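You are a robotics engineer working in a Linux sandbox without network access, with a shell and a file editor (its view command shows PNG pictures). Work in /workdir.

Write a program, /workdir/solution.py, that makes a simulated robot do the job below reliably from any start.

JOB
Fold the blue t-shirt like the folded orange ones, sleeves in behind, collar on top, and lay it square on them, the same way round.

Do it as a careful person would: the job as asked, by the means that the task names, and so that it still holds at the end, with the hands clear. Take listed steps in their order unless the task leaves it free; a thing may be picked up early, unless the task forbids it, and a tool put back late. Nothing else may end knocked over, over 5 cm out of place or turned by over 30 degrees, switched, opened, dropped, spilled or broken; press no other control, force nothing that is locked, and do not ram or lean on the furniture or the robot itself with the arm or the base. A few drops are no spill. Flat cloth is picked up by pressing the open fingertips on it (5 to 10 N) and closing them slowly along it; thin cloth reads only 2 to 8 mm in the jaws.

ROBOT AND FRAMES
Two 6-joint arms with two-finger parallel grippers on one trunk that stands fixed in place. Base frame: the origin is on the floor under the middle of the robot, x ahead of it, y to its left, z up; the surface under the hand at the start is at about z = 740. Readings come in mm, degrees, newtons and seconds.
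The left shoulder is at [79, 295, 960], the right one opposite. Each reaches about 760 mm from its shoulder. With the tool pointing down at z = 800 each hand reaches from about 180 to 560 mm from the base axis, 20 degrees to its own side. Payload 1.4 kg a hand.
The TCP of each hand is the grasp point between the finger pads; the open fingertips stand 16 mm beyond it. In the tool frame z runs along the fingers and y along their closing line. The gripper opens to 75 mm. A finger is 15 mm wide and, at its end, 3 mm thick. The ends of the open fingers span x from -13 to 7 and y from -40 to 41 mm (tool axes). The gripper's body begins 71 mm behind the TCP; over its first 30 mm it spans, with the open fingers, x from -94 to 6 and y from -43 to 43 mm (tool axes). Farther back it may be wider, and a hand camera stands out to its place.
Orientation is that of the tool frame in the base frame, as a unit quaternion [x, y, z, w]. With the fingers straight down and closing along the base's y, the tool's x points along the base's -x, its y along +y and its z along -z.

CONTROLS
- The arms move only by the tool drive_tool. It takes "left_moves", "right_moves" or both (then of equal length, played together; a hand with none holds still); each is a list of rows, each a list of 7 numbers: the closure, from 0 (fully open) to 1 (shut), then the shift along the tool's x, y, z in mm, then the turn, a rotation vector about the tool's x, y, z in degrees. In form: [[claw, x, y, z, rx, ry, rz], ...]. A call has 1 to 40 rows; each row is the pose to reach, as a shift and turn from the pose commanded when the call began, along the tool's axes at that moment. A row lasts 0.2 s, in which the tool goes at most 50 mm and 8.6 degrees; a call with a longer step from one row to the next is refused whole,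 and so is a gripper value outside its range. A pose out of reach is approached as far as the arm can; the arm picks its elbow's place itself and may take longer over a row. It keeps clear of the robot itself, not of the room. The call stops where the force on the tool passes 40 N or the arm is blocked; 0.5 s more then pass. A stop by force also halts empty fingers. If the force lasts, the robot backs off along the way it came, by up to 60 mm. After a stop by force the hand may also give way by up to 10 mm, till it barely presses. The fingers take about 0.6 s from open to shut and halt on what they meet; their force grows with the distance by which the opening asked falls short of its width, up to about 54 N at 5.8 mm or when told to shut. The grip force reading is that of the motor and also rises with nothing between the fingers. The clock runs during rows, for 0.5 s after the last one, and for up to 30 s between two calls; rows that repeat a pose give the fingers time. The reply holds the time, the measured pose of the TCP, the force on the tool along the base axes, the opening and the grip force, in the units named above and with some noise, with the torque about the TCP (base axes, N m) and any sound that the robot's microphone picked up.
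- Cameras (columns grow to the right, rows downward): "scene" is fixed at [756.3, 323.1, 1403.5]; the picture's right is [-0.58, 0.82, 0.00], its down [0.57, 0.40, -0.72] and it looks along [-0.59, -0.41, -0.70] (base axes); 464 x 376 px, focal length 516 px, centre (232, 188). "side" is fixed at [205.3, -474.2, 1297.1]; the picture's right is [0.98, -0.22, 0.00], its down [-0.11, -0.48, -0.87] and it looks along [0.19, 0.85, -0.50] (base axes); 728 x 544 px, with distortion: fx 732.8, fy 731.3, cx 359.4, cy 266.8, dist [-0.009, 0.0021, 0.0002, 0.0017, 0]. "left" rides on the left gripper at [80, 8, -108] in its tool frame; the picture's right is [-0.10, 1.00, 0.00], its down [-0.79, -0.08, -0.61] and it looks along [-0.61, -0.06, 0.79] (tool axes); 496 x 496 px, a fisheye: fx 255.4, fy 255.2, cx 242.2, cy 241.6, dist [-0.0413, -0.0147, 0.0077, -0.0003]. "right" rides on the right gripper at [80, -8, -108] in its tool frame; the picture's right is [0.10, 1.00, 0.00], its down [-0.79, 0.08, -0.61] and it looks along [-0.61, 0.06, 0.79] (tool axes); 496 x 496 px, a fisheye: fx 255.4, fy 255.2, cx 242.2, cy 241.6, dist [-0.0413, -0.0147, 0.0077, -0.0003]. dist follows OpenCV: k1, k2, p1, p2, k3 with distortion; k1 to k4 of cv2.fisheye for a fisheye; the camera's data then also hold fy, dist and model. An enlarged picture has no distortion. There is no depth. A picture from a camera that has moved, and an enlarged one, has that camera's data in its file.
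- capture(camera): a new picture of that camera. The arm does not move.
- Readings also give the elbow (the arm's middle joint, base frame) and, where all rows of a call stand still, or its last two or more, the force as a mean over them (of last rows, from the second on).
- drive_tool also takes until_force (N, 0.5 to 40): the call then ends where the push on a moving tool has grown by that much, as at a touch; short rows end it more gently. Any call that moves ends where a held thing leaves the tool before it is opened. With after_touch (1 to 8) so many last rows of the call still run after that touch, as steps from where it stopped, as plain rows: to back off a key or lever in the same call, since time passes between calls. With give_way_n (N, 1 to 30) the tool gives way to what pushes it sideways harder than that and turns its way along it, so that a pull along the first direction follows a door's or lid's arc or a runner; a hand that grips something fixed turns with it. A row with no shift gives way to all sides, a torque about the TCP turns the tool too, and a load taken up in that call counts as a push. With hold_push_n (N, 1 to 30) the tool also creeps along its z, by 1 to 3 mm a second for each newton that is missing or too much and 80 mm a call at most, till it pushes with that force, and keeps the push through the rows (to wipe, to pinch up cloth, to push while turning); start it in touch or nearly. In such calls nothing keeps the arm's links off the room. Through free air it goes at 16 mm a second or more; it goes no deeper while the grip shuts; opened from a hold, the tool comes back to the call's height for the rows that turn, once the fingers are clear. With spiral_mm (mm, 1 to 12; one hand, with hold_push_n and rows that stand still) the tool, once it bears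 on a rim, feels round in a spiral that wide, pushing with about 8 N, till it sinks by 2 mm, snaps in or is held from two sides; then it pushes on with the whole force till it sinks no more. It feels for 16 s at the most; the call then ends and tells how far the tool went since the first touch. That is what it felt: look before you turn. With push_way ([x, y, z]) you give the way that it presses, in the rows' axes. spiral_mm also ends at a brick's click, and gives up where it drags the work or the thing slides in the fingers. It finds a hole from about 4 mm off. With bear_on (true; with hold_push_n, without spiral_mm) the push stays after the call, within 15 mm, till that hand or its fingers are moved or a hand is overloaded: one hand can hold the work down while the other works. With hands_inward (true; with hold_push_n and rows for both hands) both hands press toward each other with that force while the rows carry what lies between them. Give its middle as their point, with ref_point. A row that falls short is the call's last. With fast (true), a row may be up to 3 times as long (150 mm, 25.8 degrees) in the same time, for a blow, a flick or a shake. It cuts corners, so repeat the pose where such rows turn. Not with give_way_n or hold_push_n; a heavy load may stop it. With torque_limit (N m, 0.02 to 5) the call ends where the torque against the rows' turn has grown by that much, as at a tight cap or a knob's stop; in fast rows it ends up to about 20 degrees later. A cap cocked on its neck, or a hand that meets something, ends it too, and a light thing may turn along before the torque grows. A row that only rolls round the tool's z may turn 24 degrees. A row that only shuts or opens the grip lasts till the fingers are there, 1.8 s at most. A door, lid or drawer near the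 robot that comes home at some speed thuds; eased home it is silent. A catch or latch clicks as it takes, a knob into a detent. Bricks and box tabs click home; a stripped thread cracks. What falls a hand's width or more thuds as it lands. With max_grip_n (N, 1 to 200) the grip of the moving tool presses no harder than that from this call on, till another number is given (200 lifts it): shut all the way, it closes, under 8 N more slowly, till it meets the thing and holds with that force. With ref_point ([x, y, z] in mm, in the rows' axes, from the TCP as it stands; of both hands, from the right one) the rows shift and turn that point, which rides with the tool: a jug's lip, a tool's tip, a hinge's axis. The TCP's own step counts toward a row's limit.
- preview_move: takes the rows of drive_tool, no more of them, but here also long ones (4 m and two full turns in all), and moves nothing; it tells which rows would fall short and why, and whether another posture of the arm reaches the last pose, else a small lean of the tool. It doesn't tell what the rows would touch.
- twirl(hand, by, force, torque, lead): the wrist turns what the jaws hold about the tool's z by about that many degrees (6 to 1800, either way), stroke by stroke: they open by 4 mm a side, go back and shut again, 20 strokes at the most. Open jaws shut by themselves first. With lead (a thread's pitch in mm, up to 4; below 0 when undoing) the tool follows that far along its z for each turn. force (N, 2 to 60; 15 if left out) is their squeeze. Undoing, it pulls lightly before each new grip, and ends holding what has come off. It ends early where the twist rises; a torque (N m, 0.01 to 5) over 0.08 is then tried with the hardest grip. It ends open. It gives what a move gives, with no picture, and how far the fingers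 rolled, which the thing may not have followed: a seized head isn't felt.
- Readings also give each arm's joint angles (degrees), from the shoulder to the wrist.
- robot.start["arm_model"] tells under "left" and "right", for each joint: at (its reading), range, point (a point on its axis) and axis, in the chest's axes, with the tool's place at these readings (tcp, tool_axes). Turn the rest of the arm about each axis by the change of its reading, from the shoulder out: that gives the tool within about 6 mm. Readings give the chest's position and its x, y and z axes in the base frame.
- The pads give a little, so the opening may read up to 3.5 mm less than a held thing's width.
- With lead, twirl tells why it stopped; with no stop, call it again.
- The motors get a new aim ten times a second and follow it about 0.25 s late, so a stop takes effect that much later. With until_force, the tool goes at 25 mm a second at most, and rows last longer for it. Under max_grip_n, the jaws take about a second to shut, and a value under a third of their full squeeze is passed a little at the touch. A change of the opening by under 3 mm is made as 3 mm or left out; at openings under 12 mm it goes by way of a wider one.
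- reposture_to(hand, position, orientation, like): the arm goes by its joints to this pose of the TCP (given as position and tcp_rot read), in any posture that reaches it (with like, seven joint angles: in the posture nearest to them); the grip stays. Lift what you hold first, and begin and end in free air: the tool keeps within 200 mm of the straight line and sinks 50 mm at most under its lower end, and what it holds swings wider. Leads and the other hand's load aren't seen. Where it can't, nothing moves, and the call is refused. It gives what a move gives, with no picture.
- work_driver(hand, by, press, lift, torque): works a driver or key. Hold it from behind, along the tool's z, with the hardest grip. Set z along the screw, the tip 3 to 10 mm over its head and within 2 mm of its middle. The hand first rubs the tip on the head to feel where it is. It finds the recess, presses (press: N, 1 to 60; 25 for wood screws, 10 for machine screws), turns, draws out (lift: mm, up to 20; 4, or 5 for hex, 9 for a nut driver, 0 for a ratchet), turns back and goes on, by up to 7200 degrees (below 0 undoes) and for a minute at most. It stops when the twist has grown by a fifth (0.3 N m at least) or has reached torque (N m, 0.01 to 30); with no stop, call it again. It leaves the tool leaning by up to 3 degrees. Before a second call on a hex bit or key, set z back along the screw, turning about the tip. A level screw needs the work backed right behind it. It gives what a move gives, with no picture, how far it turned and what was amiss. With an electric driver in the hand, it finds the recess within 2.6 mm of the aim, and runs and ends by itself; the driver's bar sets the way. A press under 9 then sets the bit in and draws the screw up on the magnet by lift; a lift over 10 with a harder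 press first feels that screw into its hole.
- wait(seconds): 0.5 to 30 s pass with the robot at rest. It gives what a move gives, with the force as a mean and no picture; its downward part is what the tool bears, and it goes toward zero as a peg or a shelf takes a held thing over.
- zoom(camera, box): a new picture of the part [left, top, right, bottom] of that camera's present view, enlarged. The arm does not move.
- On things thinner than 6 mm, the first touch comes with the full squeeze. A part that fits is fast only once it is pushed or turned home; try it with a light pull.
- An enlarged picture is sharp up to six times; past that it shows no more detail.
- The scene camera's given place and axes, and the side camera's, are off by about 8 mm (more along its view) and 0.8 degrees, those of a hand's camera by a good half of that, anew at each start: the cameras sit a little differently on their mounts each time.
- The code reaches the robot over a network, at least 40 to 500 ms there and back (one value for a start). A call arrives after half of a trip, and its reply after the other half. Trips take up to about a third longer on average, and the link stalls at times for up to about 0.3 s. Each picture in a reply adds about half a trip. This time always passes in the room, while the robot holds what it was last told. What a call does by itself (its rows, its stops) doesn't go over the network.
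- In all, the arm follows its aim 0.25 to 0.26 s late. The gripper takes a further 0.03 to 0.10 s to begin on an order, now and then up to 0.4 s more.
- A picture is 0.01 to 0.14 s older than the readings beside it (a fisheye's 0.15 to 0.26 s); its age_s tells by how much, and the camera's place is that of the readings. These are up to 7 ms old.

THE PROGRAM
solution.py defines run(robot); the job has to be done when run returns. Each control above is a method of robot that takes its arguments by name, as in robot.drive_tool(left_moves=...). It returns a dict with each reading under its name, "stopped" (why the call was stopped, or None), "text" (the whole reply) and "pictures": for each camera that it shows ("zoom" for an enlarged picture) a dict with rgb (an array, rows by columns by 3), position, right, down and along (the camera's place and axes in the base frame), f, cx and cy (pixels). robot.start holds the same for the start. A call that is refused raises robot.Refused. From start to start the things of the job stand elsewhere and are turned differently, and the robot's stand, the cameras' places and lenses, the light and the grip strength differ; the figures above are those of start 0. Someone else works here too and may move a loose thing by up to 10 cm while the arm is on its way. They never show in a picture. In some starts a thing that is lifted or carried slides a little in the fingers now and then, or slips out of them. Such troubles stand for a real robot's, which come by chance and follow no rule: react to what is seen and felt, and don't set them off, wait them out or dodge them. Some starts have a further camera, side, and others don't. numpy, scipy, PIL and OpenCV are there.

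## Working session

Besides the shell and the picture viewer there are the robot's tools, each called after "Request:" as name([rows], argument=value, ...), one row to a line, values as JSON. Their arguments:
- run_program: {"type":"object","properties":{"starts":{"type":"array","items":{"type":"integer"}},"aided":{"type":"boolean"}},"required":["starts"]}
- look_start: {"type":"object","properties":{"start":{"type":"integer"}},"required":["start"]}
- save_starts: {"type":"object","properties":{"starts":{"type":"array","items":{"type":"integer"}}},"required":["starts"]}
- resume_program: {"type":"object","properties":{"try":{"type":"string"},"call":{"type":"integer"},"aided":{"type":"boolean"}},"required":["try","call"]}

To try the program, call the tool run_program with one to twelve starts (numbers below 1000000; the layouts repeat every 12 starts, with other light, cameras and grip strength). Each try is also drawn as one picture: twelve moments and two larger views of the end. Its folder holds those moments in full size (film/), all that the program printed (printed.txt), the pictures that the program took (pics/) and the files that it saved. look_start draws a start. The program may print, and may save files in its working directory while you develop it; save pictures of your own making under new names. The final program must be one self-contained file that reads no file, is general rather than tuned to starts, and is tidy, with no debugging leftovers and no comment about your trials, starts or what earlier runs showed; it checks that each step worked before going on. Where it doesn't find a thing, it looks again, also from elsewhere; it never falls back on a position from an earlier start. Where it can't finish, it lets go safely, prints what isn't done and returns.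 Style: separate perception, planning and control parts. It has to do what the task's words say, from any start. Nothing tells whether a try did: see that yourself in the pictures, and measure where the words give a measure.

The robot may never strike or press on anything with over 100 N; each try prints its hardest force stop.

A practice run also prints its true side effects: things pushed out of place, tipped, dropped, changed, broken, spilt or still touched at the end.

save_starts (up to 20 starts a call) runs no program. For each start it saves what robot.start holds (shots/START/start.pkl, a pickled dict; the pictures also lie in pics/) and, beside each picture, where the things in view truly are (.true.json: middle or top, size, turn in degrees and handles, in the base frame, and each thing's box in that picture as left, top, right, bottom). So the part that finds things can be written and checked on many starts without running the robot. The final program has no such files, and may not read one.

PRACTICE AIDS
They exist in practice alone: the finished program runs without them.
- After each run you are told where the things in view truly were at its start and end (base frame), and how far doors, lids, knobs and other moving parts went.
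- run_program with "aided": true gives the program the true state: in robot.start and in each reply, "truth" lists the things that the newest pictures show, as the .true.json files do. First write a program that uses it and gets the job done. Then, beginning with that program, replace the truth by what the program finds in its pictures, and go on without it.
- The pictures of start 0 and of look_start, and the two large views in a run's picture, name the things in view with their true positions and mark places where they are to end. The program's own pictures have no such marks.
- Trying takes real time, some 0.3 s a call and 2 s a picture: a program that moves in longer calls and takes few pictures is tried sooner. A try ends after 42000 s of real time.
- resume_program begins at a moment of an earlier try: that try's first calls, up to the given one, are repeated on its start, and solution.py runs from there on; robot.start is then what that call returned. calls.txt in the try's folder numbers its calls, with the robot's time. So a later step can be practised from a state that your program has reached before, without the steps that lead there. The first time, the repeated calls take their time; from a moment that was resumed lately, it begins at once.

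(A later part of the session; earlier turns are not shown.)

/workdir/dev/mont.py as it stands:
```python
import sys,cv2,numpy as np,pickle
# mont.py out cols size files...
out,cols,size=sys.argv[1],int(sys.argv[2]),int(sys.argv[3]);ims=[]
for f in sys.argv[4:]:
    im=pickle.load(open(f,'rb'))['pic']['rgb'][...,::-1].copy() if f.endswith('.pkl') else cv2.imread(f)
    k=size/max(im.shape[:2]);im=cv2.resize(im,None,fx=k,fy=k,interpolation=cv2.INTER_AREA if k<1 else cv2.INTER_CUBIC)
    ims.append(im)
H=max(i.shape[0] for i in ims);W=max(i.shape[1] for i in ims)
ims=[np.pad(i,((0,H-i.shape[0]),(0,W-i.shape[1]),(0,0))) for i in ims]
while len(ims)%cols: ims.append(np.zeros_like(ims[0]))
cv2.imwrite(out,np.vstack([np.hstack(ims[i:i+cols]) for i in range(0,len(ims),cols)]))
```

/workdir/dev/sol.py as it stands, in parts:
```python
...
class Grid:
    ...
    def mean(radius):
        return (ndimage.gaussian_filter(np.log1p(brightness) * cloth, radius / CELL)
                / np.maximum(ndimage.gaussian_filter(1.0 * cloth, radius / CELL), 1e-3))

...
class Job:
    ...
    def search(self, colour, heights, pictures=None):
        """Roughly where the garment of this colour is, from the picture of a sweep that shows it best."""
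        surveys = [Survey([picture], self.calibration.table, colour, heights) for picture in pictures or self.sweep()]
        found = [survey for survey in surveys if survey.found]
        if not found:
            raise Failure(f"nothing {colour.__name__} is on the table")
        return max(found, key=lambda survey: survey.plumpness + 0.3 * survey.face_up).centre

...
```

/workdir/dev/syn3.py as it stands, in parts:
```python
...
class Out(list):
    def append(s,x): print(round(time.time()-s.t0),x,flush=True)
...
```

```bash
cd /workdir/dev; cat > f1.py <<'E'
"first long folds with all flaws"
import sys,re,glob
for run in sys.argv[1:]:
  for d in sorted(glob.glob(f'/workdir/runs/{run}*')):
    cur=None;st=int(d.split('start')[1]);prev=''
    for l in open(d+'/log.txt'):
        w=l.split()
        if l.startswith('>> LOOK'): look=w[2][:2];area=int(w[4])//1000
        if l.startswith('>> lie'): fit=w[3];wings=w[-4:-2]
        if l.startswith('>> HOLD'):
            if cur: print(cur,'unknown')
            cur=None
            if w[2]=='fold': cur=f"{st}:{look} after {prev} fit{fit} A{area} c{w[3]} tr{re.search(r'lay .*?\] \S+ (-?\d+)',l)[1]}"
            prev=w[2]
        elif cur and l.startswith('>> pinch'): cur+=' th'+','.join(re.findall(r'\], ([\d.]+)\)',l))
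        elif cur and 'PRINT flaws' in l: print(cur,' '.join(l[15:].split()));cur=None
E
python3 f1.py 048
```

```text
180:08 after seam fit986 A155 c0.1 tr-364 th3.1,3.5 [ 0.5 0.2 0.2 0.1 -0.3] -7.0 -1.0
181:09 after seam fit547 A128 c2.7 tr-364 th3.1,4.4 [0.5 1.1 1.6 0.2 0.9] -38.0 24.0
181:10 after fold fit484 A127 c1.7 tr364 th2.6,3.3 [0.7 2.4 5.2 0.2 0.2] -97.0 6.0
181:11 after fold fit550 A111 c1.5 tr-364 th4.0,3.5 [0.5 1.8 2.4 0.3 0.2] -61.0 -15.0
181:13 after seam fit1013 A163 c1.3 tr-364 th4.2,3.5 [0.4 1.9 0.5 0. 0.2] 7.0 -14.0
181:15 after seam fit1043 A164 c1.3 tr-364 th4.4,3.5 [0.3 0.3 0.2 0. 0.2] 10.0 2.0
181:23 after seam fit915 A161 c0.2 tr-362 th4.0,3.5 unknown
181:25 after seam fit681 A144 c0.6 tr-362 th3.7,3.3 unknown
181:27 after seam fit645 A120 c1.5 tr362 th3.7,5.5 [0.6 0.3 0.2 0. 0.5] -13.0 1.0
182:06 after seam fit659 A138 c0.7 tr364 th3.4,3.4 [0.4 0.2 0.1 0. 0. ] 9.0 3.0
184:18 after seam fit701 A135 c0.7 tr364 th3.6,3.9 [4. 0.5 0.4 0.6 0.2] 50.0 102.0
184:22 after seam fit436 A125 c3.5 tr364 th6.6,2.7 [0.4 1.5 2.1 0.4 0. ] -3.0 3.0
185:14 after seam fit437 A137 c0.7 tr-364 th5.1,3.3 [ 0.5 0.5 0.2 0. -0.2] -3.0 -38.0
185:15 after fold fit635 A124 c0.1 tr347 th3.5,5.1 [ 0.4 0.2 0.2 0.4 -0.3] -16.0 -21.0
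185:18 after seam fit552 A124 c1.1 tr-381 th4.4,4.0 [ 0.6 0.4 0.1 0.1 -0.2] -11.0 -2.0
185:40 after seam fit839 A132 c0.1 tr-382 th5.1,3.7 [ 0.2 0.6 0. 0. -0.3] 12.0 20.0
185:43 after fold fit817 A143 c0.1 tr348 th3.5,3.5 [0.3 0.6 0.2 0. 0.1] -23.0 12.0
188:15 after seam fit614 A144 c1.2 tr364 th3.5,3.9 [0.2 0.2 0.2 0. 0.2] 4.0 -15.0
188:17 after fold fit755 A119 c0.0 tr-379 th3.1,4.7 [0.3 0.3 0.1 0. 0.2] 7.0 8.0
191:15 after seam fit809 A130 c0.2 tr364 th4.6,4.2 [0.2 0.4 0.1 0. 0.3] -2.0 5.0
191:44 after seam fit680 A157 c1.2 tr-362 th4.9,3.4 [0.5 0.3 0.3 0. 0.1] -2.0 -12.0
196:06 after seam fit762 A157 c0.3 tr364 th4.1,4.1 [0.2 0.6 0.1 0. 0.2] 12.0 -14.0
197:15 after seam fit955 A159 c0.1 tr339 th5.3,3.6 [0.5 0.3 0.1 0. 0.7] -22.0 -17.0
197:70 after seam fit749 A151 c1.2 tr348 th4.1,4.1 [0.7 0.2 0.1 0. 0.3] -19.0 -4.0
200:08 after seam fit471 A130 c4.5 tr364 th6.6,4.2 [3.6 5.2 3.3 0.6 1.3] 24.0 -56.0
200:12 after seam fit710 A150 c0.8 tr364 th3.9,6.9 [0.1 0.3 0.1 0. 0.3] -11.0 5.0
208:06 after seam fit779 A160 c0.4 tr364 th5.3,3.3 [0.2 0.4 0.1 0. 0.1] -7.0 -11.0
208:17 after seam fit410 A127 c1.8 tr369 th5.6,5.9 unknown
208:18 after fold fit481 A93 c2.8 tr-369 th4.0,5.9 [1. 0.6 0.2 0. 0.2] -55.0 37.0
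208:19 after fold fit580 A134 c0.9 tr364 th3.6,3.6 [0.4 0.8 0.1 0. 0.1] -49.0 -12.0
208:21 after seam fit651 A136 c1.7 tr370 th3.6,4.0 [ 0.3 0.6 0. 0. -0. ] 1.0 -14.0
208:26 after seam fit829 A150 c0.2 tr375 th3.3,3.3 [0.3 0.5 0.3 0. 0.1] 31.0 -23.0
208:27 after fold fit799 A136 c0.0 tr-380 th1.7,3.6 [0.4 0.6 0.1 0. 0.1] 16.0 35.0
208:28 after fold fit830 A149 c0.6 tr370 th3.3,3.6 [0.4 0.5 0.1 0. 0.2] 5.0 -14.0
209:15 after seam fit888 A139 c0.1 tr364 th3.6,3.8 [0.2 0.5 0. 0. 0.5] 5.0 1.0
```

```bash
cd /workdir; python3 dev/mont.py /tmp/m.png 6 320 runs/048_start196/top_{3[6-9],4[0-9],5[0-7]}_*.png; grep -E "^>> (HOLD|NO HOLD|PRINT)" runs/048_start196/log.txt | tail -25 | cut -c1-200
```

```text
>> PRINT flaws [0.2 0.6 0.1 0.  0.2] 12.0 -14.0
>> HOLD outline 7.1 rank 0 up -0.0 ['l'] gap 302 slack True lay [340, -340] 15.0 310 10.8 None | first [('outline', 7.1), ('outline', 7.2), ('outline', 7.2), ('outline', 7.4), ('outline', 7.5)]
>> HOLD outline 6.4 rank 2 up -0.0 ['l'] gap 252 slack True lay [340, -340] 15.0 310 10.8 None | first [('outline', 5.8), ('outline', 6.0), ('outline', 6.4), ('outline', 6.6), ('outline', 6.7)]
>> HOLD outline 7.2 rank 3 up -0.0 ['l'] gap 159 slack True lay [340, -340] 15.0 310 10.8 None | first [('outline', 5.7), ('outline', 6.5), ('outline', 6.5), ('outline', 7.2), ('outline', 7.5)]
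>> HOLD outline 6.4 rank 0 up -0.0 ['l'] gap 272 slack True lay [340, -340] 15.0 310 10.8 None | first [('outline', 6.4), ('outline', 6.5), ('outline', 6.7), ('outline', 6.7), ('outline', 6.8)]
>> HOLD outline 4.6 rank 0 up 0.0 ['l'] gap 387 slack True lay [340, -340] 15.0 310 10.9 None | first [('outline', 4.6), ('outline', 6.6), ('outline', 7.1), ('outline', 7.9), ('outline', 8.7)]
>> HOLD outline 6.4 rank 0 up 0.0 ['l'] gap 278 slack True lay [340, -340] 15.0 310 10.8 None | first [('outline', 6.4), ('outline', 6.5), ('outline', 7.4), ('outline', 7.6), ('outline', 7.7)]
>> HOLD outline 6.2 rank 0 up 0.0 ['l'] gap 278 slack True lay [340, -340] 15.0 310 10.8 None | first [('outline', 6.2), ('outline', 6.3), ('outline', 6.9), ('outline', 6.9), ('outline', 7.4)]
>> HOLD outline 5.4 rank 0 up -0.0 ['l'] gap 290 slack True lay [340, -340] 15.0 310 10.8 None | first [('outline', 5.4), ('outline', 5.8), ('outline', 6.4), ('outline', 6.6), ('outline', 6.7)]
>> HOLD hem 5.2 rank 0 up -0.0 ['l'] gap 219 slack True lay [660, -200] 20.0 -455 5.8 None | first [('hem', 5.2), ('outline', 5.9), ('outline', 6.2), ('outline', 6.5), ('outline', 6.6)]
>> HOLD hem 4.5 rank 1 up -0.0 ['l'] gap 266 slack True lay [660, -200] 20.0 -455 5.8 None | first [('hem', 3.8), ('hem', 4.5), ('outline', 5.2), ('hem', 5.4), ('outline', 5.5)]
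>> HOLD outline 5.4 rank 0 up 0.0 ['l'] gap 376 slack True lay [340, -340] 15.0 310 10.8 None | first [('outline', 5.4), ('hem', 6.3), ('outline', 6.5), ('outline', 7.8)]
>> HOLD outline 6.5 rank 5 up -0.0 ['l'] gap 266 slack True lay [340, -340] 15.0 310 10.8 None | first [('hem', 5.4), ('outline', 5.5), ('outline', 5.6), ('hem', 6.1), ('outline', 6.1)]
>> HOLD outline 7.1 rank 1 up -0.0 ['l'] gap 155 slack True lay [340, -340] 15.0 310 10.8 None | first [('outline', 7.0), ('outline', 7.1), ('outline', 7.2), ('outline', 7.4), ('outline', 7.6)]
>> HOLD outline 6.4 rank 0 up -0.0 ['l'] gap 367 slack True lay [340, -340] 15.0 310 10.8 None | first [('outline', 6.4), ('outline', 6.6), ('outline', 6.9), ('outline', 10.5), ('outline', 11.0)]
>> HOLD seam 3.2 rank 0 up -1.0 ['l'] gap 341 slack True lay [340, -360] 15.0 338 3.4 None | first [('seam', 3.2), ('seam', 3.3), ('seam', 3.4), ('seam', 4.4), ('seam', 4.4)]
>> HOLD outline 6.0 rank 2 up -0.0 ['l'] gap 326 slack True lay [340, -340] 15.0 310 10.8 None | first [('hem', 5.6), ('outline', 5.8), ('outline', 6.0), ('outline', 6.2), ('outline', 6.3)]
>> HOLD outline 6.4 rank 0 up -0.0 ['l'] gap 281 slack True lay [340, -340] 15.0 310 10.8 None | first [('outline', 6.4), ('outline', 6.4), ('outline', 7.3), ('outline', 7.7), ('outline', 8.1)]
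>> HOLD outline 5.9 rank 1 up -0.0 ['l'] gap 322 slack True lay [340, -340] 15.0 310 10.8 None | first [('outline', 5.5), ('outline', 5.9), ('hem', 6.2), ('outline', 6.3), ('outline', 6.3)]
>> HOLD hem 5.4 rank 2 up -0.0 ['l'] gap 203 slack True lay [660, -200] 20.0 -455 5.8 None | first [('outline', 5.2), ('outline', 5.2), ('hem', 5.4), ('outline', 5.5), ('outline', 6.1)]
>> HOLD hem 4.5 rank 4 up 0.0 ['l'] gap 253 slack True lay [660, -200] 20.0 -455 5.8 None | first [('seam', 3.4), ('seam', 3.6), ('seam', 4.3), ('seam', 4.5), ('hem', 4.5)]
>> HOLD seam 2.6 rank 0 up -1.0 ['l'] gap 326 slack True lay [340, -360] 15.0 338 3.4 None | first [('seam', 2.6), ('seam', 3.3), ('seam', 3.5), ('seam', 4.2), ('hem', 4.6)]
>> PRINT spread: left hand would fall short: row 2 (row 2: the arm would meet the other arm; short by 25.0 mm and 2.0 degrees; another posture of the arm reaches the last pose)
>> PRINT letting go: the arms have no room for this move
>> HOLD seam 2.3 rank 0 up -1.0 ['l'] gap 344 slack True lay [340, -360] 15.0 338 3.4 None | first [('seam', 2.3), ('seam', 2.9), ('seam', 2.9), ('seam', 3.8), ('outline', 4.0)]
```

View /tmp/m.png

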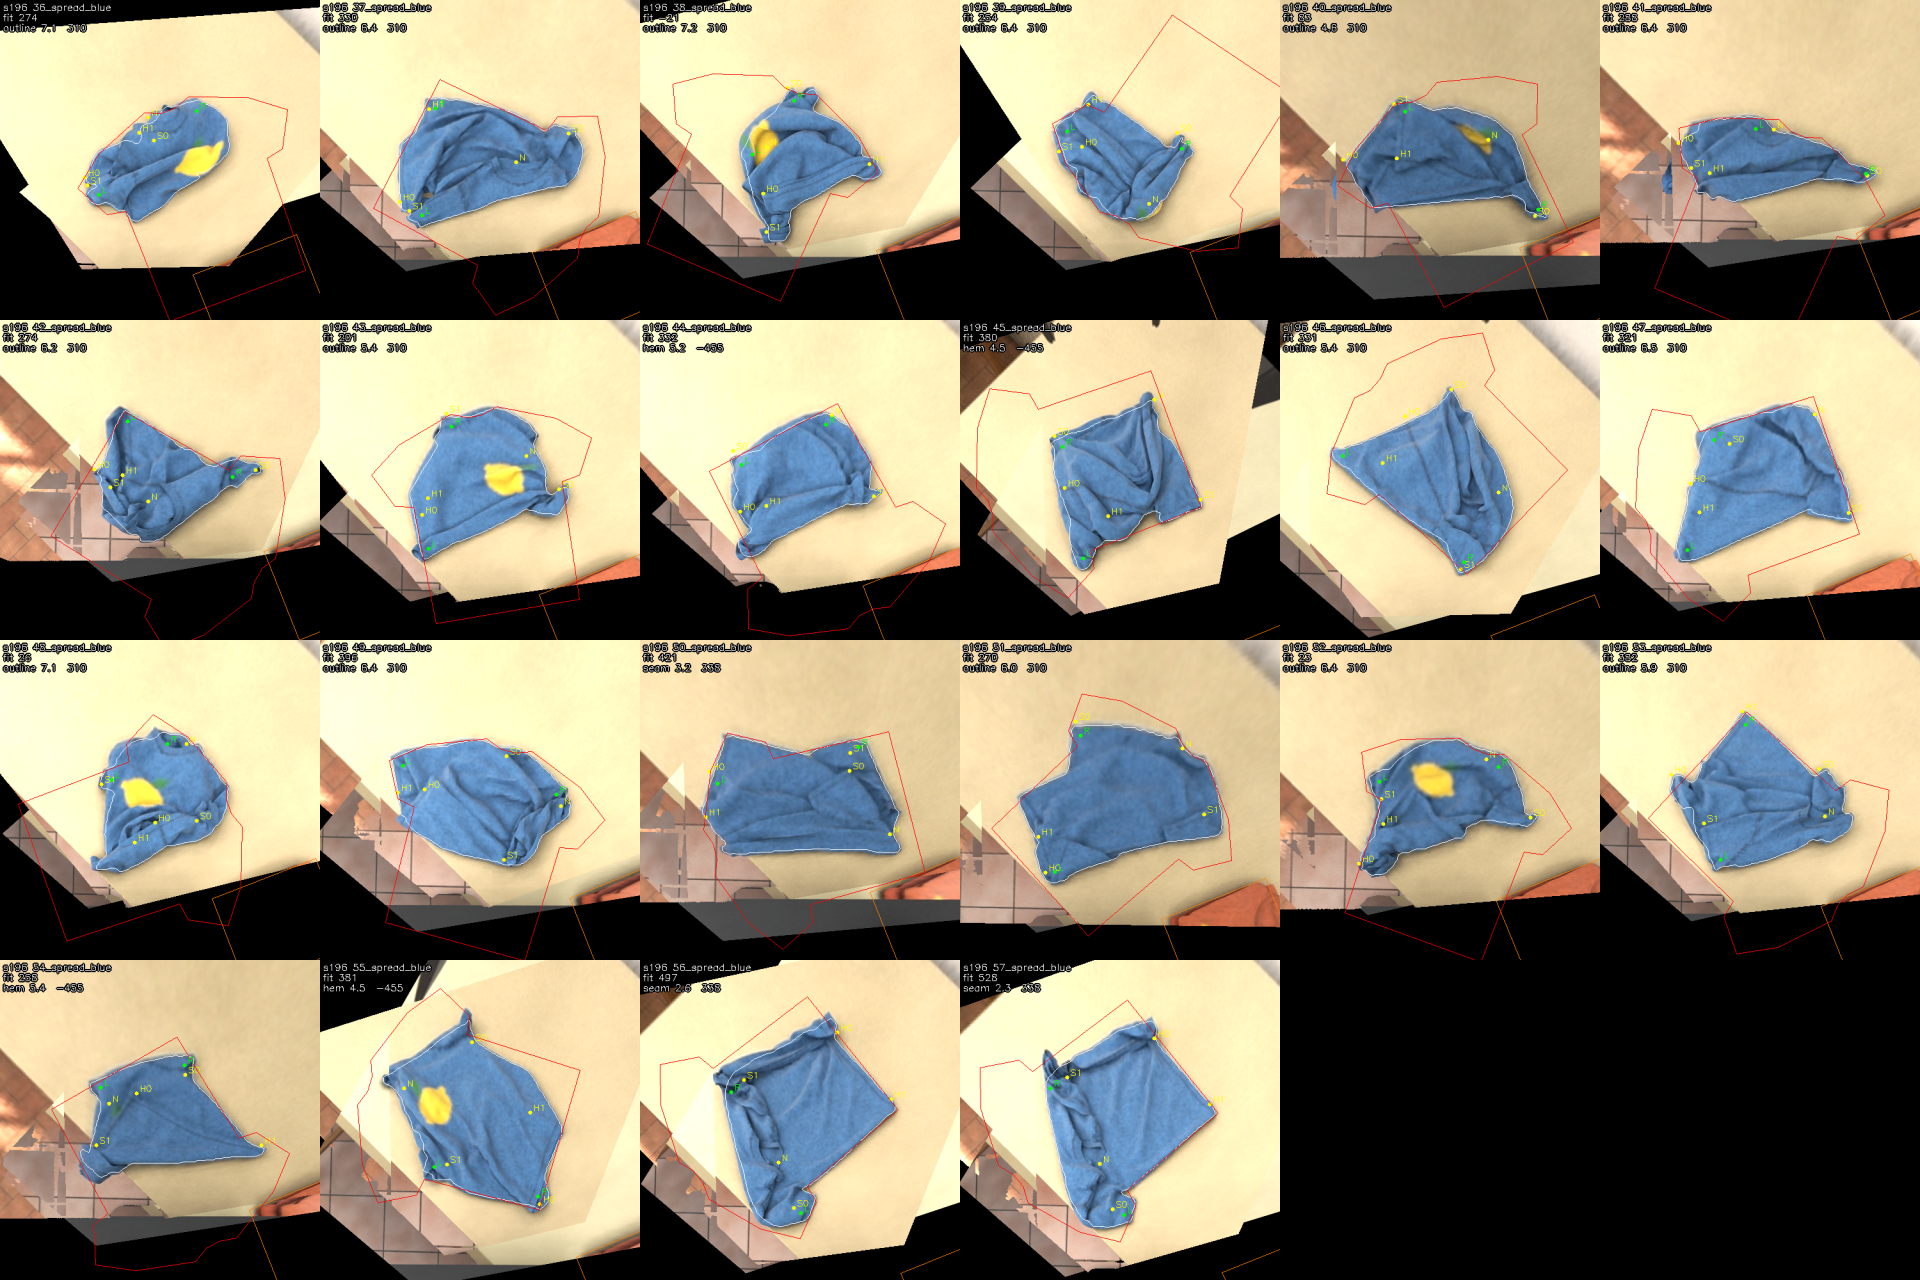

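```bash
cd /workdir/runs/048_start182; ls | grep -v -E "^(top_|look_|state_)"; head -12 calls.txt | cut -c1-400; ls pics | head -8; ls pics | wc -l; cat pics/$(ls pics | grep json | sed -n 9p); du -sh . ; df -h /workdir | tail -1; grep -E "STEP" ../048_start184/log.txt | wc -l; grep -oE "real=[0-9]+/[0-9]+|STEP [a-z]+" ../048_start197/log.txt | grep -A1 "STEP spread" | grep -oE "/[0-9]+" | tr '\n' ' '
```

```text
calls.pkl
calls.txt
done.txt
film
film.png
log.txt
pics
printed.txt
solution.py
1 0.3 s preview_move
2 2.1 s drive_tool
3 2.2 s capture
4 2.2 s capture
5 2.4 s preview_move
6 4.1 s drive_tool
7 4.2 s capture
8 4.3 s capture
9 4.4 s preview_move
10 6.2 s drive_tool
11 6.2 s capture
12 6.3 s capture
000_left.json
000_left.png
000_right.json
000_right.png
000_scene.json
000_scene.png
000_side.json
000_side.png
132
{"position": [409.7, 317.7, 1096.5], "right": [0.7372, 0.6468, 0.1956], "down": [0.2717, -0.5488, 0.7906], "along": [0.6187, -0.5296, -0.5802], "f": 255.4, "cx": 242.2, "cy": 241.6, "fy": 255.2, "dist": [-0.0413, -0.0147, 0.0077, -0.0003], "model": "fisheye", "age_s": 0.194}32M	.
/dev/vda        252G   12G   70G  15% /
35
/65 /263 /327 /380 /816 /1178 /1514 /1891 /2133 /4003 /4054 /4117 /4173 /4228 /4426 /4512 /4854 /4932 /5161 /5384 /5662 /5932 /6302 /6442 /6657 /6920 /7193 /7402 /7681 /7827 
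```

```bash
cd /workdir; cat src/c_survey.py; sed -n 1,30p src/a_base.py
```

```text
# ======================================================================================
# Perception: garments seen from above
# ======================================================================================

CELL, OUTLINE_STEP = 2.5, 4.0
PILE_HEIGHT = 41.0
# Heights above the table between which a garment's edge is widest.
FLAT, FOLDED, PILED, STACKED = (5.0,), (6.0, 14.0), (12.0, 32.0), (PILE_HEIGHT + 6.0, PILE_HEIGHT + 14.0)
CROWN = 8.0  # by so much its top is higher than that


def resample(loop, step):
    """Points at even steps along a closed outline."""
    loop = np.vstack([loop, loop[:1]])
    length = np.r_[0.0, np.cumsum(norm(np.diff(loop, axis=0)))]
    places = np.linspace(0, length[-1], max(int(length[-1] / step), 8), endpoint=False)
    return np.stack([np.interp(places, length, loop[:, k]) for k in range(2)], 1)


def polygon_area(loop):
    return 0.5 * (left_of(loop) * np.roll(loop, -1, 0)).sum()


def shadow_lines(brightness, cloth):
    """Where the cloth on a map is clearly darker than the cloth around it."""
    def mean(radius):
        return (ndimage.gaussian_filter(np.log1p(brightness) * cloth, radius / CELL)
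                / np.maximum(ndimage.gaussian_filter(1.0 * cloth, radius / CELL), 1e-3))

    return cloth & (mean(1.6) < mean(12.0) - 0.1)


class Shape:
    """A patch on a grid that tells how far any point lies outside it; negative inside."""

    def __init__(self, grid, mask):
        self.grid = grid
        self.distance = grid.cell * np.where(mask, 0.5 - ndimage.distance_transform_edt(mask),
                                             ndimage.distance_transform_edt(~mask) - 0.5)

    def outside(self, points):
        cells = self.grid.to_cells(np.reshape(points, (-1, 2)))
        found = ndimage.map_coordinates(self.distance, cells.T[::-1], order=1, mode="nearest")
        return found.reshape(np.shape(points)[:-1])

    def stretch(self, point, way):
        """From where to where the line through `point` runs over the patch; nothing if it misses."""
        steps = np.arange(-650.0, 650.0)
        inside = steps[self.outside(point + steps[:, None] * way) < 0]
        return inside[[0, -1]] if len(inside) else np.zeros(2)


@dataclass
class Corner:
    """A place where the cloth's outline juts out."""
    index: int
    tip: np.ndarray
    inward: np.ndarray
    sharpness: float


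class Survey:
    """What several pictures together show of the garment of one colour."""

    def __init__(self, pictures, table, colour, heights):
        self.table, corners = table, table.corners()
        self.grid = grid = Grid(np.maximum(corners.min(0) - 60, [-250, -1100]),
                                np.minimum(corners.max(0) + 60, [1100, 1100]), CELL)
        covered, bare, yellow = np.zeros((3, *grid.shape))
        self.shadows, margin = [], 50 if colour is Picture.blue else 0
        for picture in pictures:
            cloth = colour(picture) & picture.over(table, margin, heights[-1])
            printed = picture.print_on(cloth)
            cloth = ndimage.binary_fill_holes(shrink(grow(picture.to_blurred_edge(cloth) | printed, 3), 3))
            hidden = from_border(grow(shrink(picture.robot() & ~cloth, 2) | shrink(picture.white() & ~grow(cloth, 3), 4), 5))
            for height in heights:
                pixels = grid.pixels(picture, TABLE_Z + height)
                covered += sample(cloth, pixels) > 0.5
                bare += sample(~cloth & ~hidden, pixels) > 0.5
            pixels = grid.pixels(picture, TABLE_Z + heights[-1] + CROWN)
            yellow += sample(printed, pixels) > 0.5
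            plain = sample(shrink(cloth, 2) & ~grow(printed, 3), pixels) > 0.9
            self.shadows.append(grid.points[shadow_lines(sample(picture.brightness, pixels), plain)])
        mask = (covered > 0) & (bare == 0) & (table.outside(grid.points) < margin)
        self._describe(ndimage.binary_fill_holes(largest_patch(grow(shrink(mask, 1), 1))), yellow > 0)
        self.cut_off = (grow(self.mask, 2) & (covered + bare == 0)).sum() > 20

    def _describe(self, mask, yellow):
        self.mask, printed = mask, mask & yellow
        self.area, self.print_area = mask.sum() * CELL ** 2, printed.sum() * CELL ** 2
        self.print_centre = self.grid.points[printed].mean(0) if printed.any() else None
        self.found = self.area > 8000
        if self.found:
            outline = self.grid.to_world(outer_contour(mask))
            outline = resample(ndimage.gaussian_filter1d(outline, 1.0, axis=0, mode="wrap"), OUTLINE_STEP)
            self.outline = outline if polygon_area(outline) > 0 else outline[::-1]
            self.centre = self.grid.points[mask].mean(0)
            self.shape = Shape(self.grid, mask)

    @property
    def face_up(self):
        return self.print_area > 500

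    @property
    def plumpness(self):
        """One for a large round patch; little for a sliver of the floor beside the table, or a garment seen aslant."""
        return np.pi * self.shape.distance.min() ** 2 / max(self.area, 35e3)

    def borne(self, points):
        """Whether these points are over the table; beyond its edge cloth droops, and its outline tells nothing."""
        return self.table.outside(points) < -3

    def corners(self, span=10):
        ahead = unit(np.roll(self.outline, -span, 0) - self.outline)
        behind = unit(self.outline - np.roll(self.outline, span, 0))
        turn = np.degrees(np.arctan2((left_of(behind) * ahead).sum(1), (behind * ahead).sum(1)))
        peaks = (turn > 30) & (turn == ndimage.maximum_filter1d(turn, 2 * span - 3, mode="wrap"))
        return [Corner(i, self.outline[i], unit(ahead[i] - behind[i]), turn[i]) for i in np.nonzero(peaks)[0]]

    def crease_area(self, seam):
        """The area of the dark lines well inside the outline and away from this seam, in the view that has least."""
        return CELL ** 2 * min(np.sum((self.shape.outside(dark) < -14) & (norm(dark - seam) > 75)) for dark in self.shadows)

    def box(self, up):
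        """The rectangle that follows the outline most closely, its length running toward `up`."""
        rough, borne = Rectangle.around(self.outline).facing(up), self.borne(self.outline)
        x = least_squares(lambda x: Rectangle(x[:2], *x[2:]).outside(self.outline) * np.where(borne, 1.0, 0.05),
                          np.r_[rough.centre, rough.angle, rough.length - 5, rough.width - 5],
                          loss="soft_l1", f_scale=3.0).x
        return Rectangle(x[:2], *x[2:])

    def frame(self, up):
        """That rectangle, drawn out to the tips of the collar."""
        box = self.box(up)
        low, high = -box.length / 2, box.local(self.outline)[:, 0].max()
        return Rectangle(box.point((low + high) / 2, 0), box.angle, high - low, box.width)

    def bounds(self, box):
        """How far the outline reaches in the axes of the box: backward and to the right, then ahead and to the left."""
        return np.percentile(box.local(self.outline), [1, 99], axis=0)
"""Fold the blue t-shirt like the orange ones and lay it square on their pile."""
import contextlib
import functools
import itertools
from dataclasses import dataclass, field, replace

import cv2
import numpy as np
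from scipy import ndimage, sparse
from scipy.optimize import least_squares
from scipy.sparse.linalg import spsolve
from scipy.spatial.transform import Rotation

# Lengths are in mm and angles in degrees, in the base frame, unless said otherwise.
HANDS = ("left", "right")
SIDE = {"left": 1.0, "right": -1.0}
OTHER = {"left": "right", "right": "left"}
TABLE_Z = 740.0


class Failure(Exception):
    """A step of the job could not be done."""


# ======================================================================================
# Geometry and the arm's kinematics
# ======================================================================================

def unit(v):
    v = np.asarray(v, float)
```

```bash
cd /workdir; for s in 180 181 182 191 184 208 185 197 188 200; do echo $s $(grep -E "^>> HOLD outline" runs/048_start$s/log.txt | grep -oE "lay \[.*\] [-0-9.]+ [-0-9]+ [0-9.]+ None" | sort | uniq -c | sort -rn | head -2); done; cat dev/rp.py; python3 dev/mont.py /tmp/m.png 6 320 runs/048_start185/top_{2[0-9],3[0-7]}_*.png runs/048_start184/top_{2[4-9],3[0-4]}_*.png
```

```text
180 2 lay [300, 160] -5.0 385 3.0 None 1 lay [300, 180] -5.0 385 2.9 None
181 6 lay [300, 160] -5.0 385 3.0 None
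182 2 lay [300, -20] 0.0 385 3.6 None
191 10 lay [300, 160] -5.0 385 2.4 None 1 lay [300, 180] -5.0 385 2.2 None
184 17 lay [340, -340] 15.0 310 10.7 None 1 lay [340, -340] 15.0 310 11.8 None
208 4 lay [340, -340] 15.0 310 10.9 None 1 lay [340, -340] 15.0 310 13.0 None
185 15 lay [320, 300] -10.0 310 10.1 None 1 lay [340, 300] -10.0 310 10.2 None
197 7 lay [320, 320] -10.0 310 11.7 None 2 lay [320, 320] -10.0 310 11.8 None
188 7 lay [320, -280] 10.0 350 8.5 None
200 3 lay [320, -280] 10.0 350 8.4 None
"replay a spreading step offline: rp.py run_dir look_no"
import sys;sys.path.insert(0,'/workdir/dev')
from fake import *
import trial,glob
from trial import *
sys.modules['trial'].said=lambda *a:print('  ',*a)
class Replay(Job):
    def __init__(s,run,look):
        f=glob.glob(f'/workdir/runs/{run}/look_{look:02d}*')[0];s.L=L=pickle.load(open(f,'rb'))
        st=[x for x in sorted(glob.glob(f'/workdir/runs/{run}/state_*')) if int(x.split('state_')[1][:3])<L['call']][-1];d=pickle.load(open(st,'rb'))
        s.fake=F=Fake(0);F.verbose=False;F.p=dict(zip(HANDS,d['aims']));F.start.update(F.reply());super().__init__(F)
        s.calibration=s.arms.calibration=s.space.calibration=d['calibration'];s.space.pile=d['pile'];s.arms.row=d['row'];s.pile_home=d.get('pile_home') or d['pile'];s.planner=Planner(s.space,s.pile_home);s.laid=L['laid'];s.whereabouts=d['whereabouts']
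        if s.laid and (not hasattr(s.laid,'kind') or os.environ.get('KIND')): s.laid.kind=os.environ.get('KIND','outline')
    def look_at_shirt(s,heights=FLAT):
        with s.arms.route() as r: r.move({h:survey_pose(h,s.whereabouts) for h in HANDS},QUICK)
        return sol.Survey([fat(p) for p in s.L['pictures']],s.L['table'],Picture.blue,heights)
    def pinch(s,poses,*a): print('   pinch',*[f0(p) for p in poses.values()]);super().pinch(poses,*a)
    def pull_taut(s,span,height): print("   hang",f0(s.arms.row.poses));return span.gap+30
    def look_at_pile(s,p): pass
    def shove(s,t): print('   shove',t.pusher,rect(t.end));super().shove(t)
if __name__=='__main__':
    if os.environ.get('WHY'): import why
    J=Replay(sys.argv[1],int(sys.argv[2]));t=time.time();print(getattr(J,(sys.argv[3:]or['spread'])[0])().__name__,round(time.time()-t),'s')
```

View /tmp/m.png

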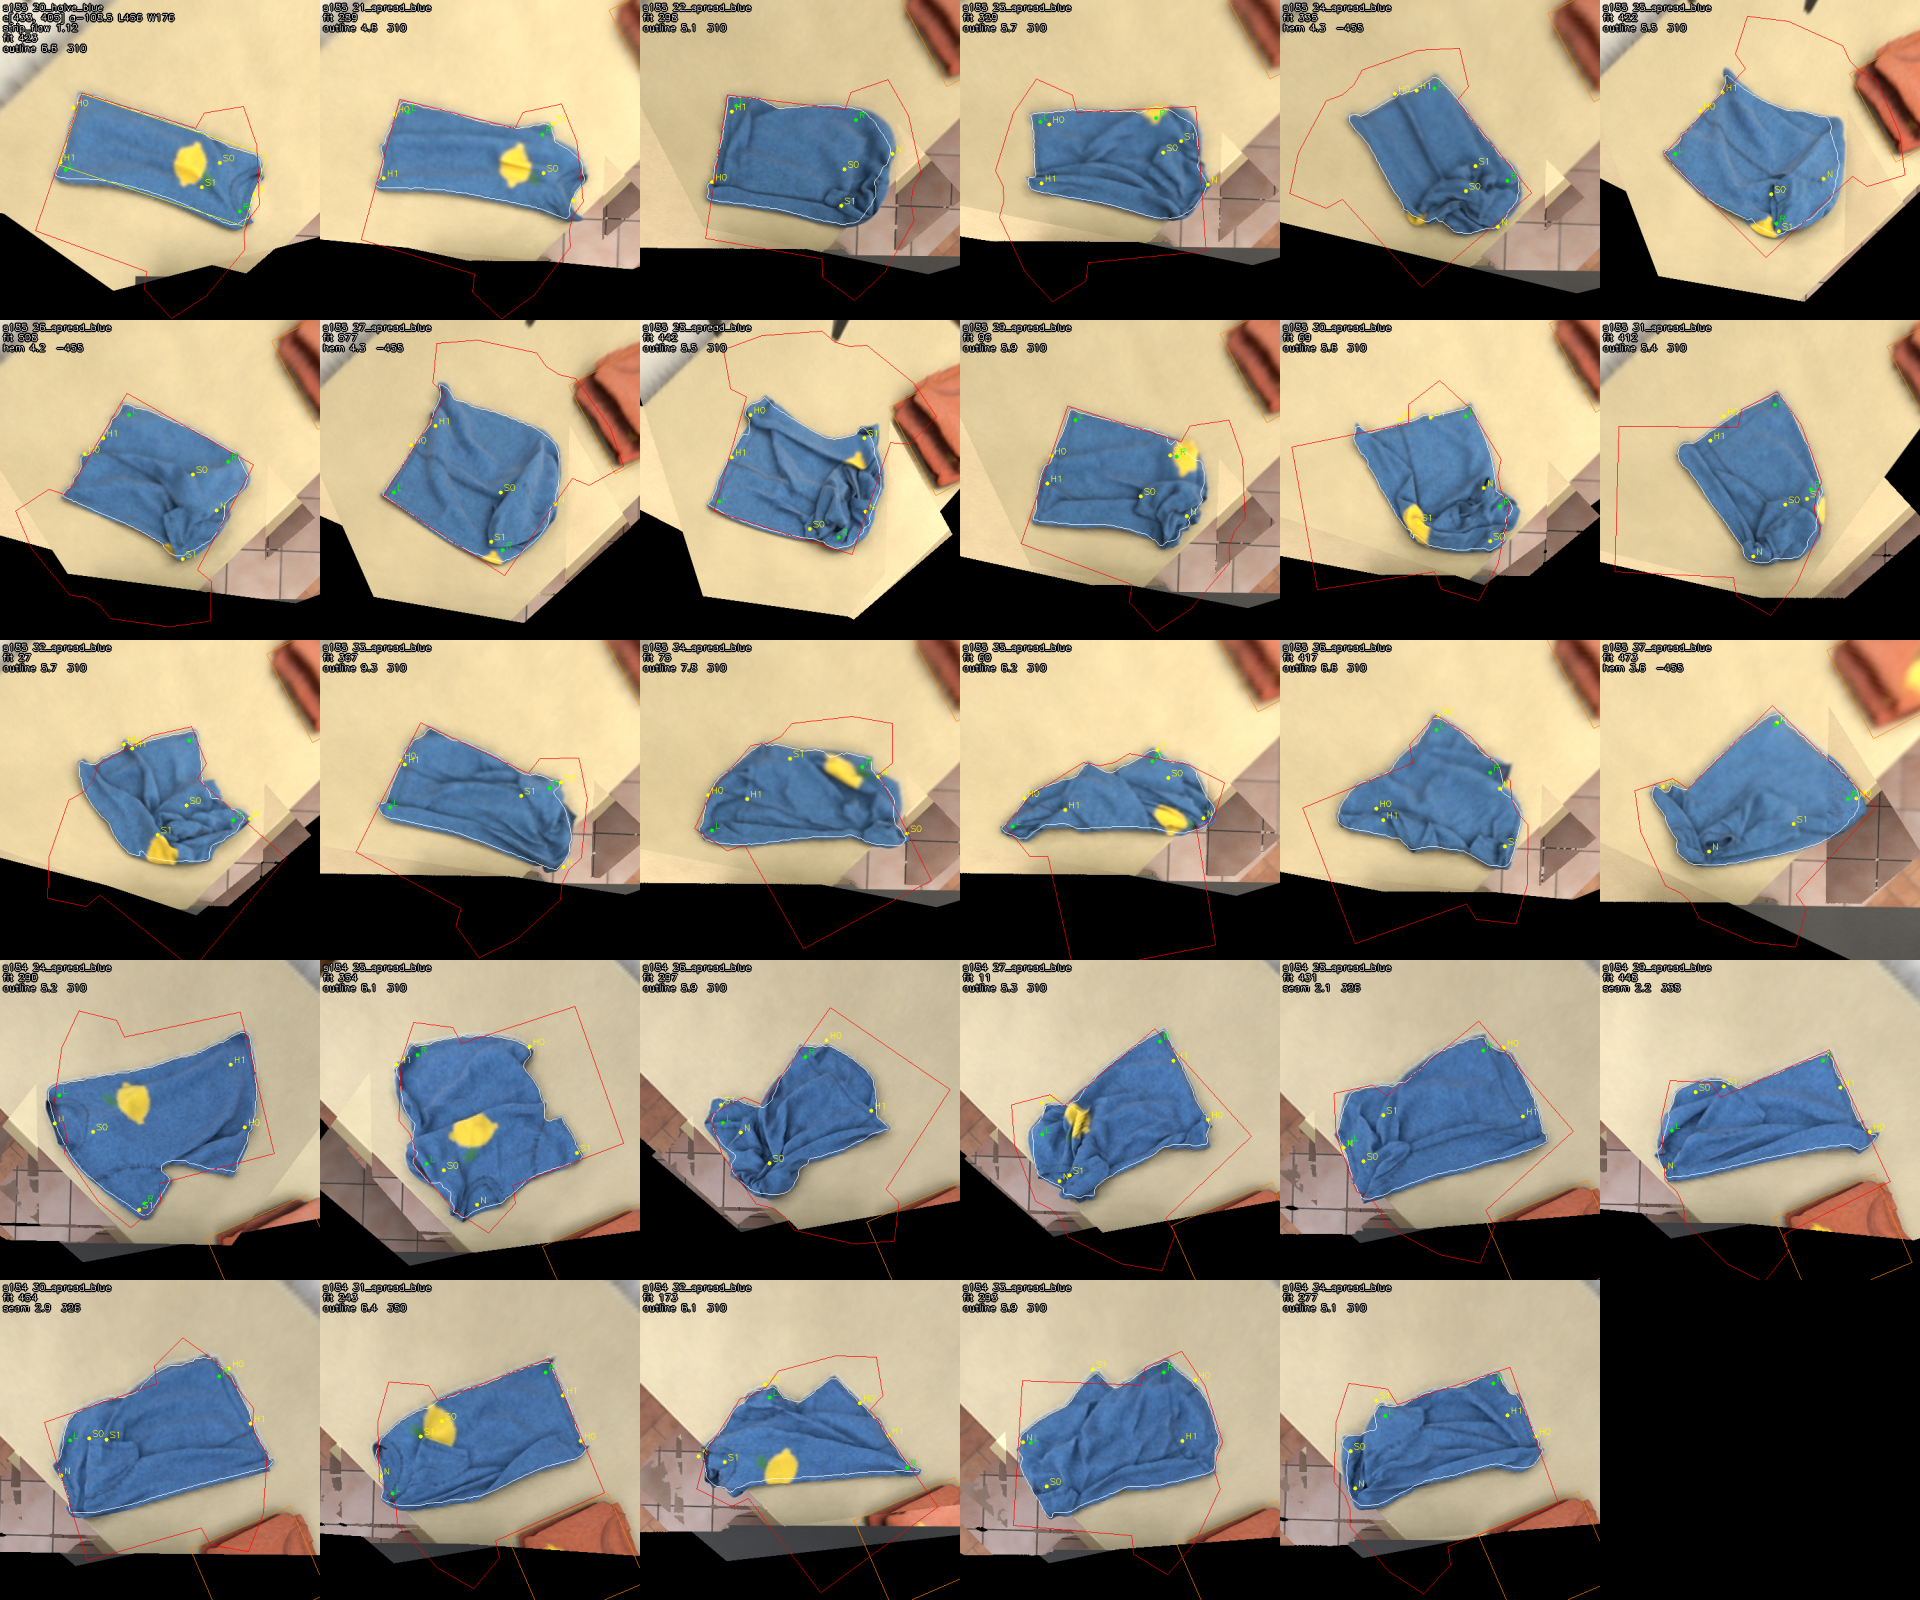

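```bash
cd /workdir/dev; cat > walk.py <<'E'
"corner holds: jaw readings, taut gap, steps until the shirt lies well"
import sys,re,glob,numpy as np
R=[]
for run in sys.argv[1:]:
  for d in sorted(glob.glob(f'/workdir/runs/{run}*')):
    st=int(d.split('start')[1]);ev=[];n=0
    for l in open(d+'/log.txt'):
        w=l.split()
        if l.startswith('>> LOOK'): look=w[2][:2];area=int(w[4])//1000
        if l.startswith('>> HOLD'): n+=1;ev.append(dict(kind=w[2],cost=float(w[3]),look=look,area=area,th=None,gap=0,n=n,st=st))
        if l.startswith('>> STEP fetch'): ev.append(dict(kind='fetch',cost=9,look=look,area=area,th=None,gap=0,n=n,st=st))
        if l.startswith('>> STEP halve'): n=0
        if l.startswith('>> pinch') and ev and ev[-1]['th'] is None: ev[-1]['th']=[float(x) for x in re.findall(r'\], ([\d.]+)\)',l)]
        if l.startswith('>> taut'): ev[-1]['gap']=int(w[-1])
    for i,e in enumerate(ev):
        nxt=[k for k in range(i,len(ev)) if ev[k]['kind']=='fold' and ev[k]['cost']<2]
        e['togo']=(nxt[0]-i) if nxt else len(ev)-i+6
        if e['kind'] in('outline','hem') and e['gap']: R.append(e)
def show(name,f):
    x=[e['togo'] for e in R if f(e)]
    if x: print(f'{name:40s} n {len(x):3d} mean {np.mean(x):.1f} median {np.median(x):.0f}')
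for rot in(False,True):
  print('rotated',rot);r=lambda e:(e['st']%12 in(4,5,8))==rot
  for kind in('outline','hem'):
    for a,b in((0,4.7),(4.7,6),(6,7.5),(7.5,99)):
        for g,h in((0,330),(330,415),(415,999)) if kind=='outline' else ((0,999),):
            show(f'{kind} max {a}-{b} gap {g}-{h}',lambda e:r(e) and e['kind']==kind and a<=max(e['th'])<b and g<=e['gap']<h)
for st in (184,185,196): print(st,' '.join(f"{e['look']}{e['kind'][0]}:{e['th'][0]}/{e['th'][1]}" for e in R if e['st']==st))
E
python3 walk.py 040 042 043 048
```

```text
rotated False
outline max 0-4.7 gap 0-330              n   5 mean 5.4 median 6
outline max 0-4.7 gap 330-415            n   2 mean 6.0 median 6
outline max 0-4.7 gap 415-999            n  13 mean 14.3 median 12
outline max 4.7-6 gap 0-330              n   9 mean 7.1 median 5
outline max 4.7-6 gap 330-415            n  14 mean 8.9 median 8
outline max 4.7-6 gap 415-999            n  12 mean 10.2 median 10
outline max 6-7.5 gap 0-330              n  16 mean 5.9 median 6
outline max 6-7.5 gap 330-415            n   7 mean 8.0 median 6
outline max 6-7.5 gap 415-999            n  24 mean 11.1 median 9
outline max 7.5-99 gap 0-330             n  20 mean 8.8 median 6
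outline max 7.5-99 gap 330-415           n  21 mean 9.5 median 8
outline max 7.5-99 gap 415-999           n   3 mean 10.7 median 7
hem max 0-4.7 gap 0-999                  n   8 mean 7.5 median 6
hem max 4.7-6 gap 0-999                  n  15 mean 4.0 median 3
hem max 6-7.5 gap 0-999                  n  14 mean 7.6 median 4
hem max 7.5-99 gap 0-999                 n  10 mean 7.2 median 6
rotated True
outline max 0-4.7 gap 0-330              n   8 mean 9.9 median 12
outline max 0-4.7 gap 330-415            n  16 mean 11.5 median 9
outline max 0-4.7 gap 415-999            n  17 mean 15.2 median 12
outline max 4.7-6 gap 0-330              n  26 mean 17.5 median 18
outline max 4.7-6 gap 330-415            n  25 mean 9.7 median 8
outline max 4.7-6 gap 415-999            n  17 mean 8.6 median 8
outline max 6-7.5 gap 0-330              n  43 mean 12.5 median 11
outline max 6-7.5 gap 330-415            n  31 mean 16.7 median 14
outline max 6-7.5 gap 415-999            n  22 mean 13.0 median 10
outline max 7.5-99 gap 0-330             n  48 mean 13.0 median 11
outline max 7.5-99 gap 330-415           n  25 mean 11.9 median 9
outline max 7.5-99 gap 415-999           n  12 mean 6.8 median 6
hem max 0-4.7 gap 0-999                  n  15 mean 11.0 median 10
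hem max 4.7-6 gap 0-999                  n  25 mean 10.6 median 8
hem max 6-7.5 gap 0-999                  n  24 mean 8.5 median 6
hem max 7.5-99 gap 0-999                 n  22 mean 9.0 median 9
184 03o:7.2/3.3 04o:7.2/6.0 05o:7.2/3.9 06o:2.7/3.9 07o:4.5/5.4 08h:6.9/7.2 10o:7.2/3.6 11o:5.4/3.6 12o:4.2/5.4 13o:6.6/7.8 14h:6.3/6.9 19h:3.0/3.6 20o:7.5/4.5 24o:6.0/3.6 25o:8.4/4.8 26o:6.9/3.3 27o:5.7/3.9 31o:6.9/5.4 32o:4.8/3.0 33o:6.6/3.0 34o:4.8/3.6
185 08o:3.3/7.9 09o:3.5/3.7 10h:4.4/3.3 12o:5.1/4.2 20o:5.7/5.7 21o:5.5/4.6 22o:4.0/5.7 23o:3.1/5.9 24h:7.3/5.1 25o:4.2/6.8 26h:7.7/4.0 27h:4.4/5.9 28o:3.5/6.8 29o:3.7/8.8 30o:6.6/7.7 31o:6.4/5.5 32o:6.8/6.4 33o:3.5/6.8 34o:4.8/4.2 35o:3.1/3.3 36o:6.4/4.4 37h:7.7/4.0
196 02o:7.8/3.8 03o:3.5/3.5 04h:3.2/3.8 36o:5.2/5.2 37o:6.4/4.1 38o:8.4/7.5 39o:2.9/4.3 40o:3.8/4.1 41o:8.7/2.9 42o:3.5/9.9 43o:6.1/4.1 44h:5.8/3.8 45h:4.6/6.1 46o:6.1/4.6 47o:7.5/7.5 48o:7.5/4.6 49o:3.2/7.0 51o:5.5/4.1 52o:3.5/5.8 53o:6.1/2.6 54h:4.3/3.2 55h:8.7/6.1
```

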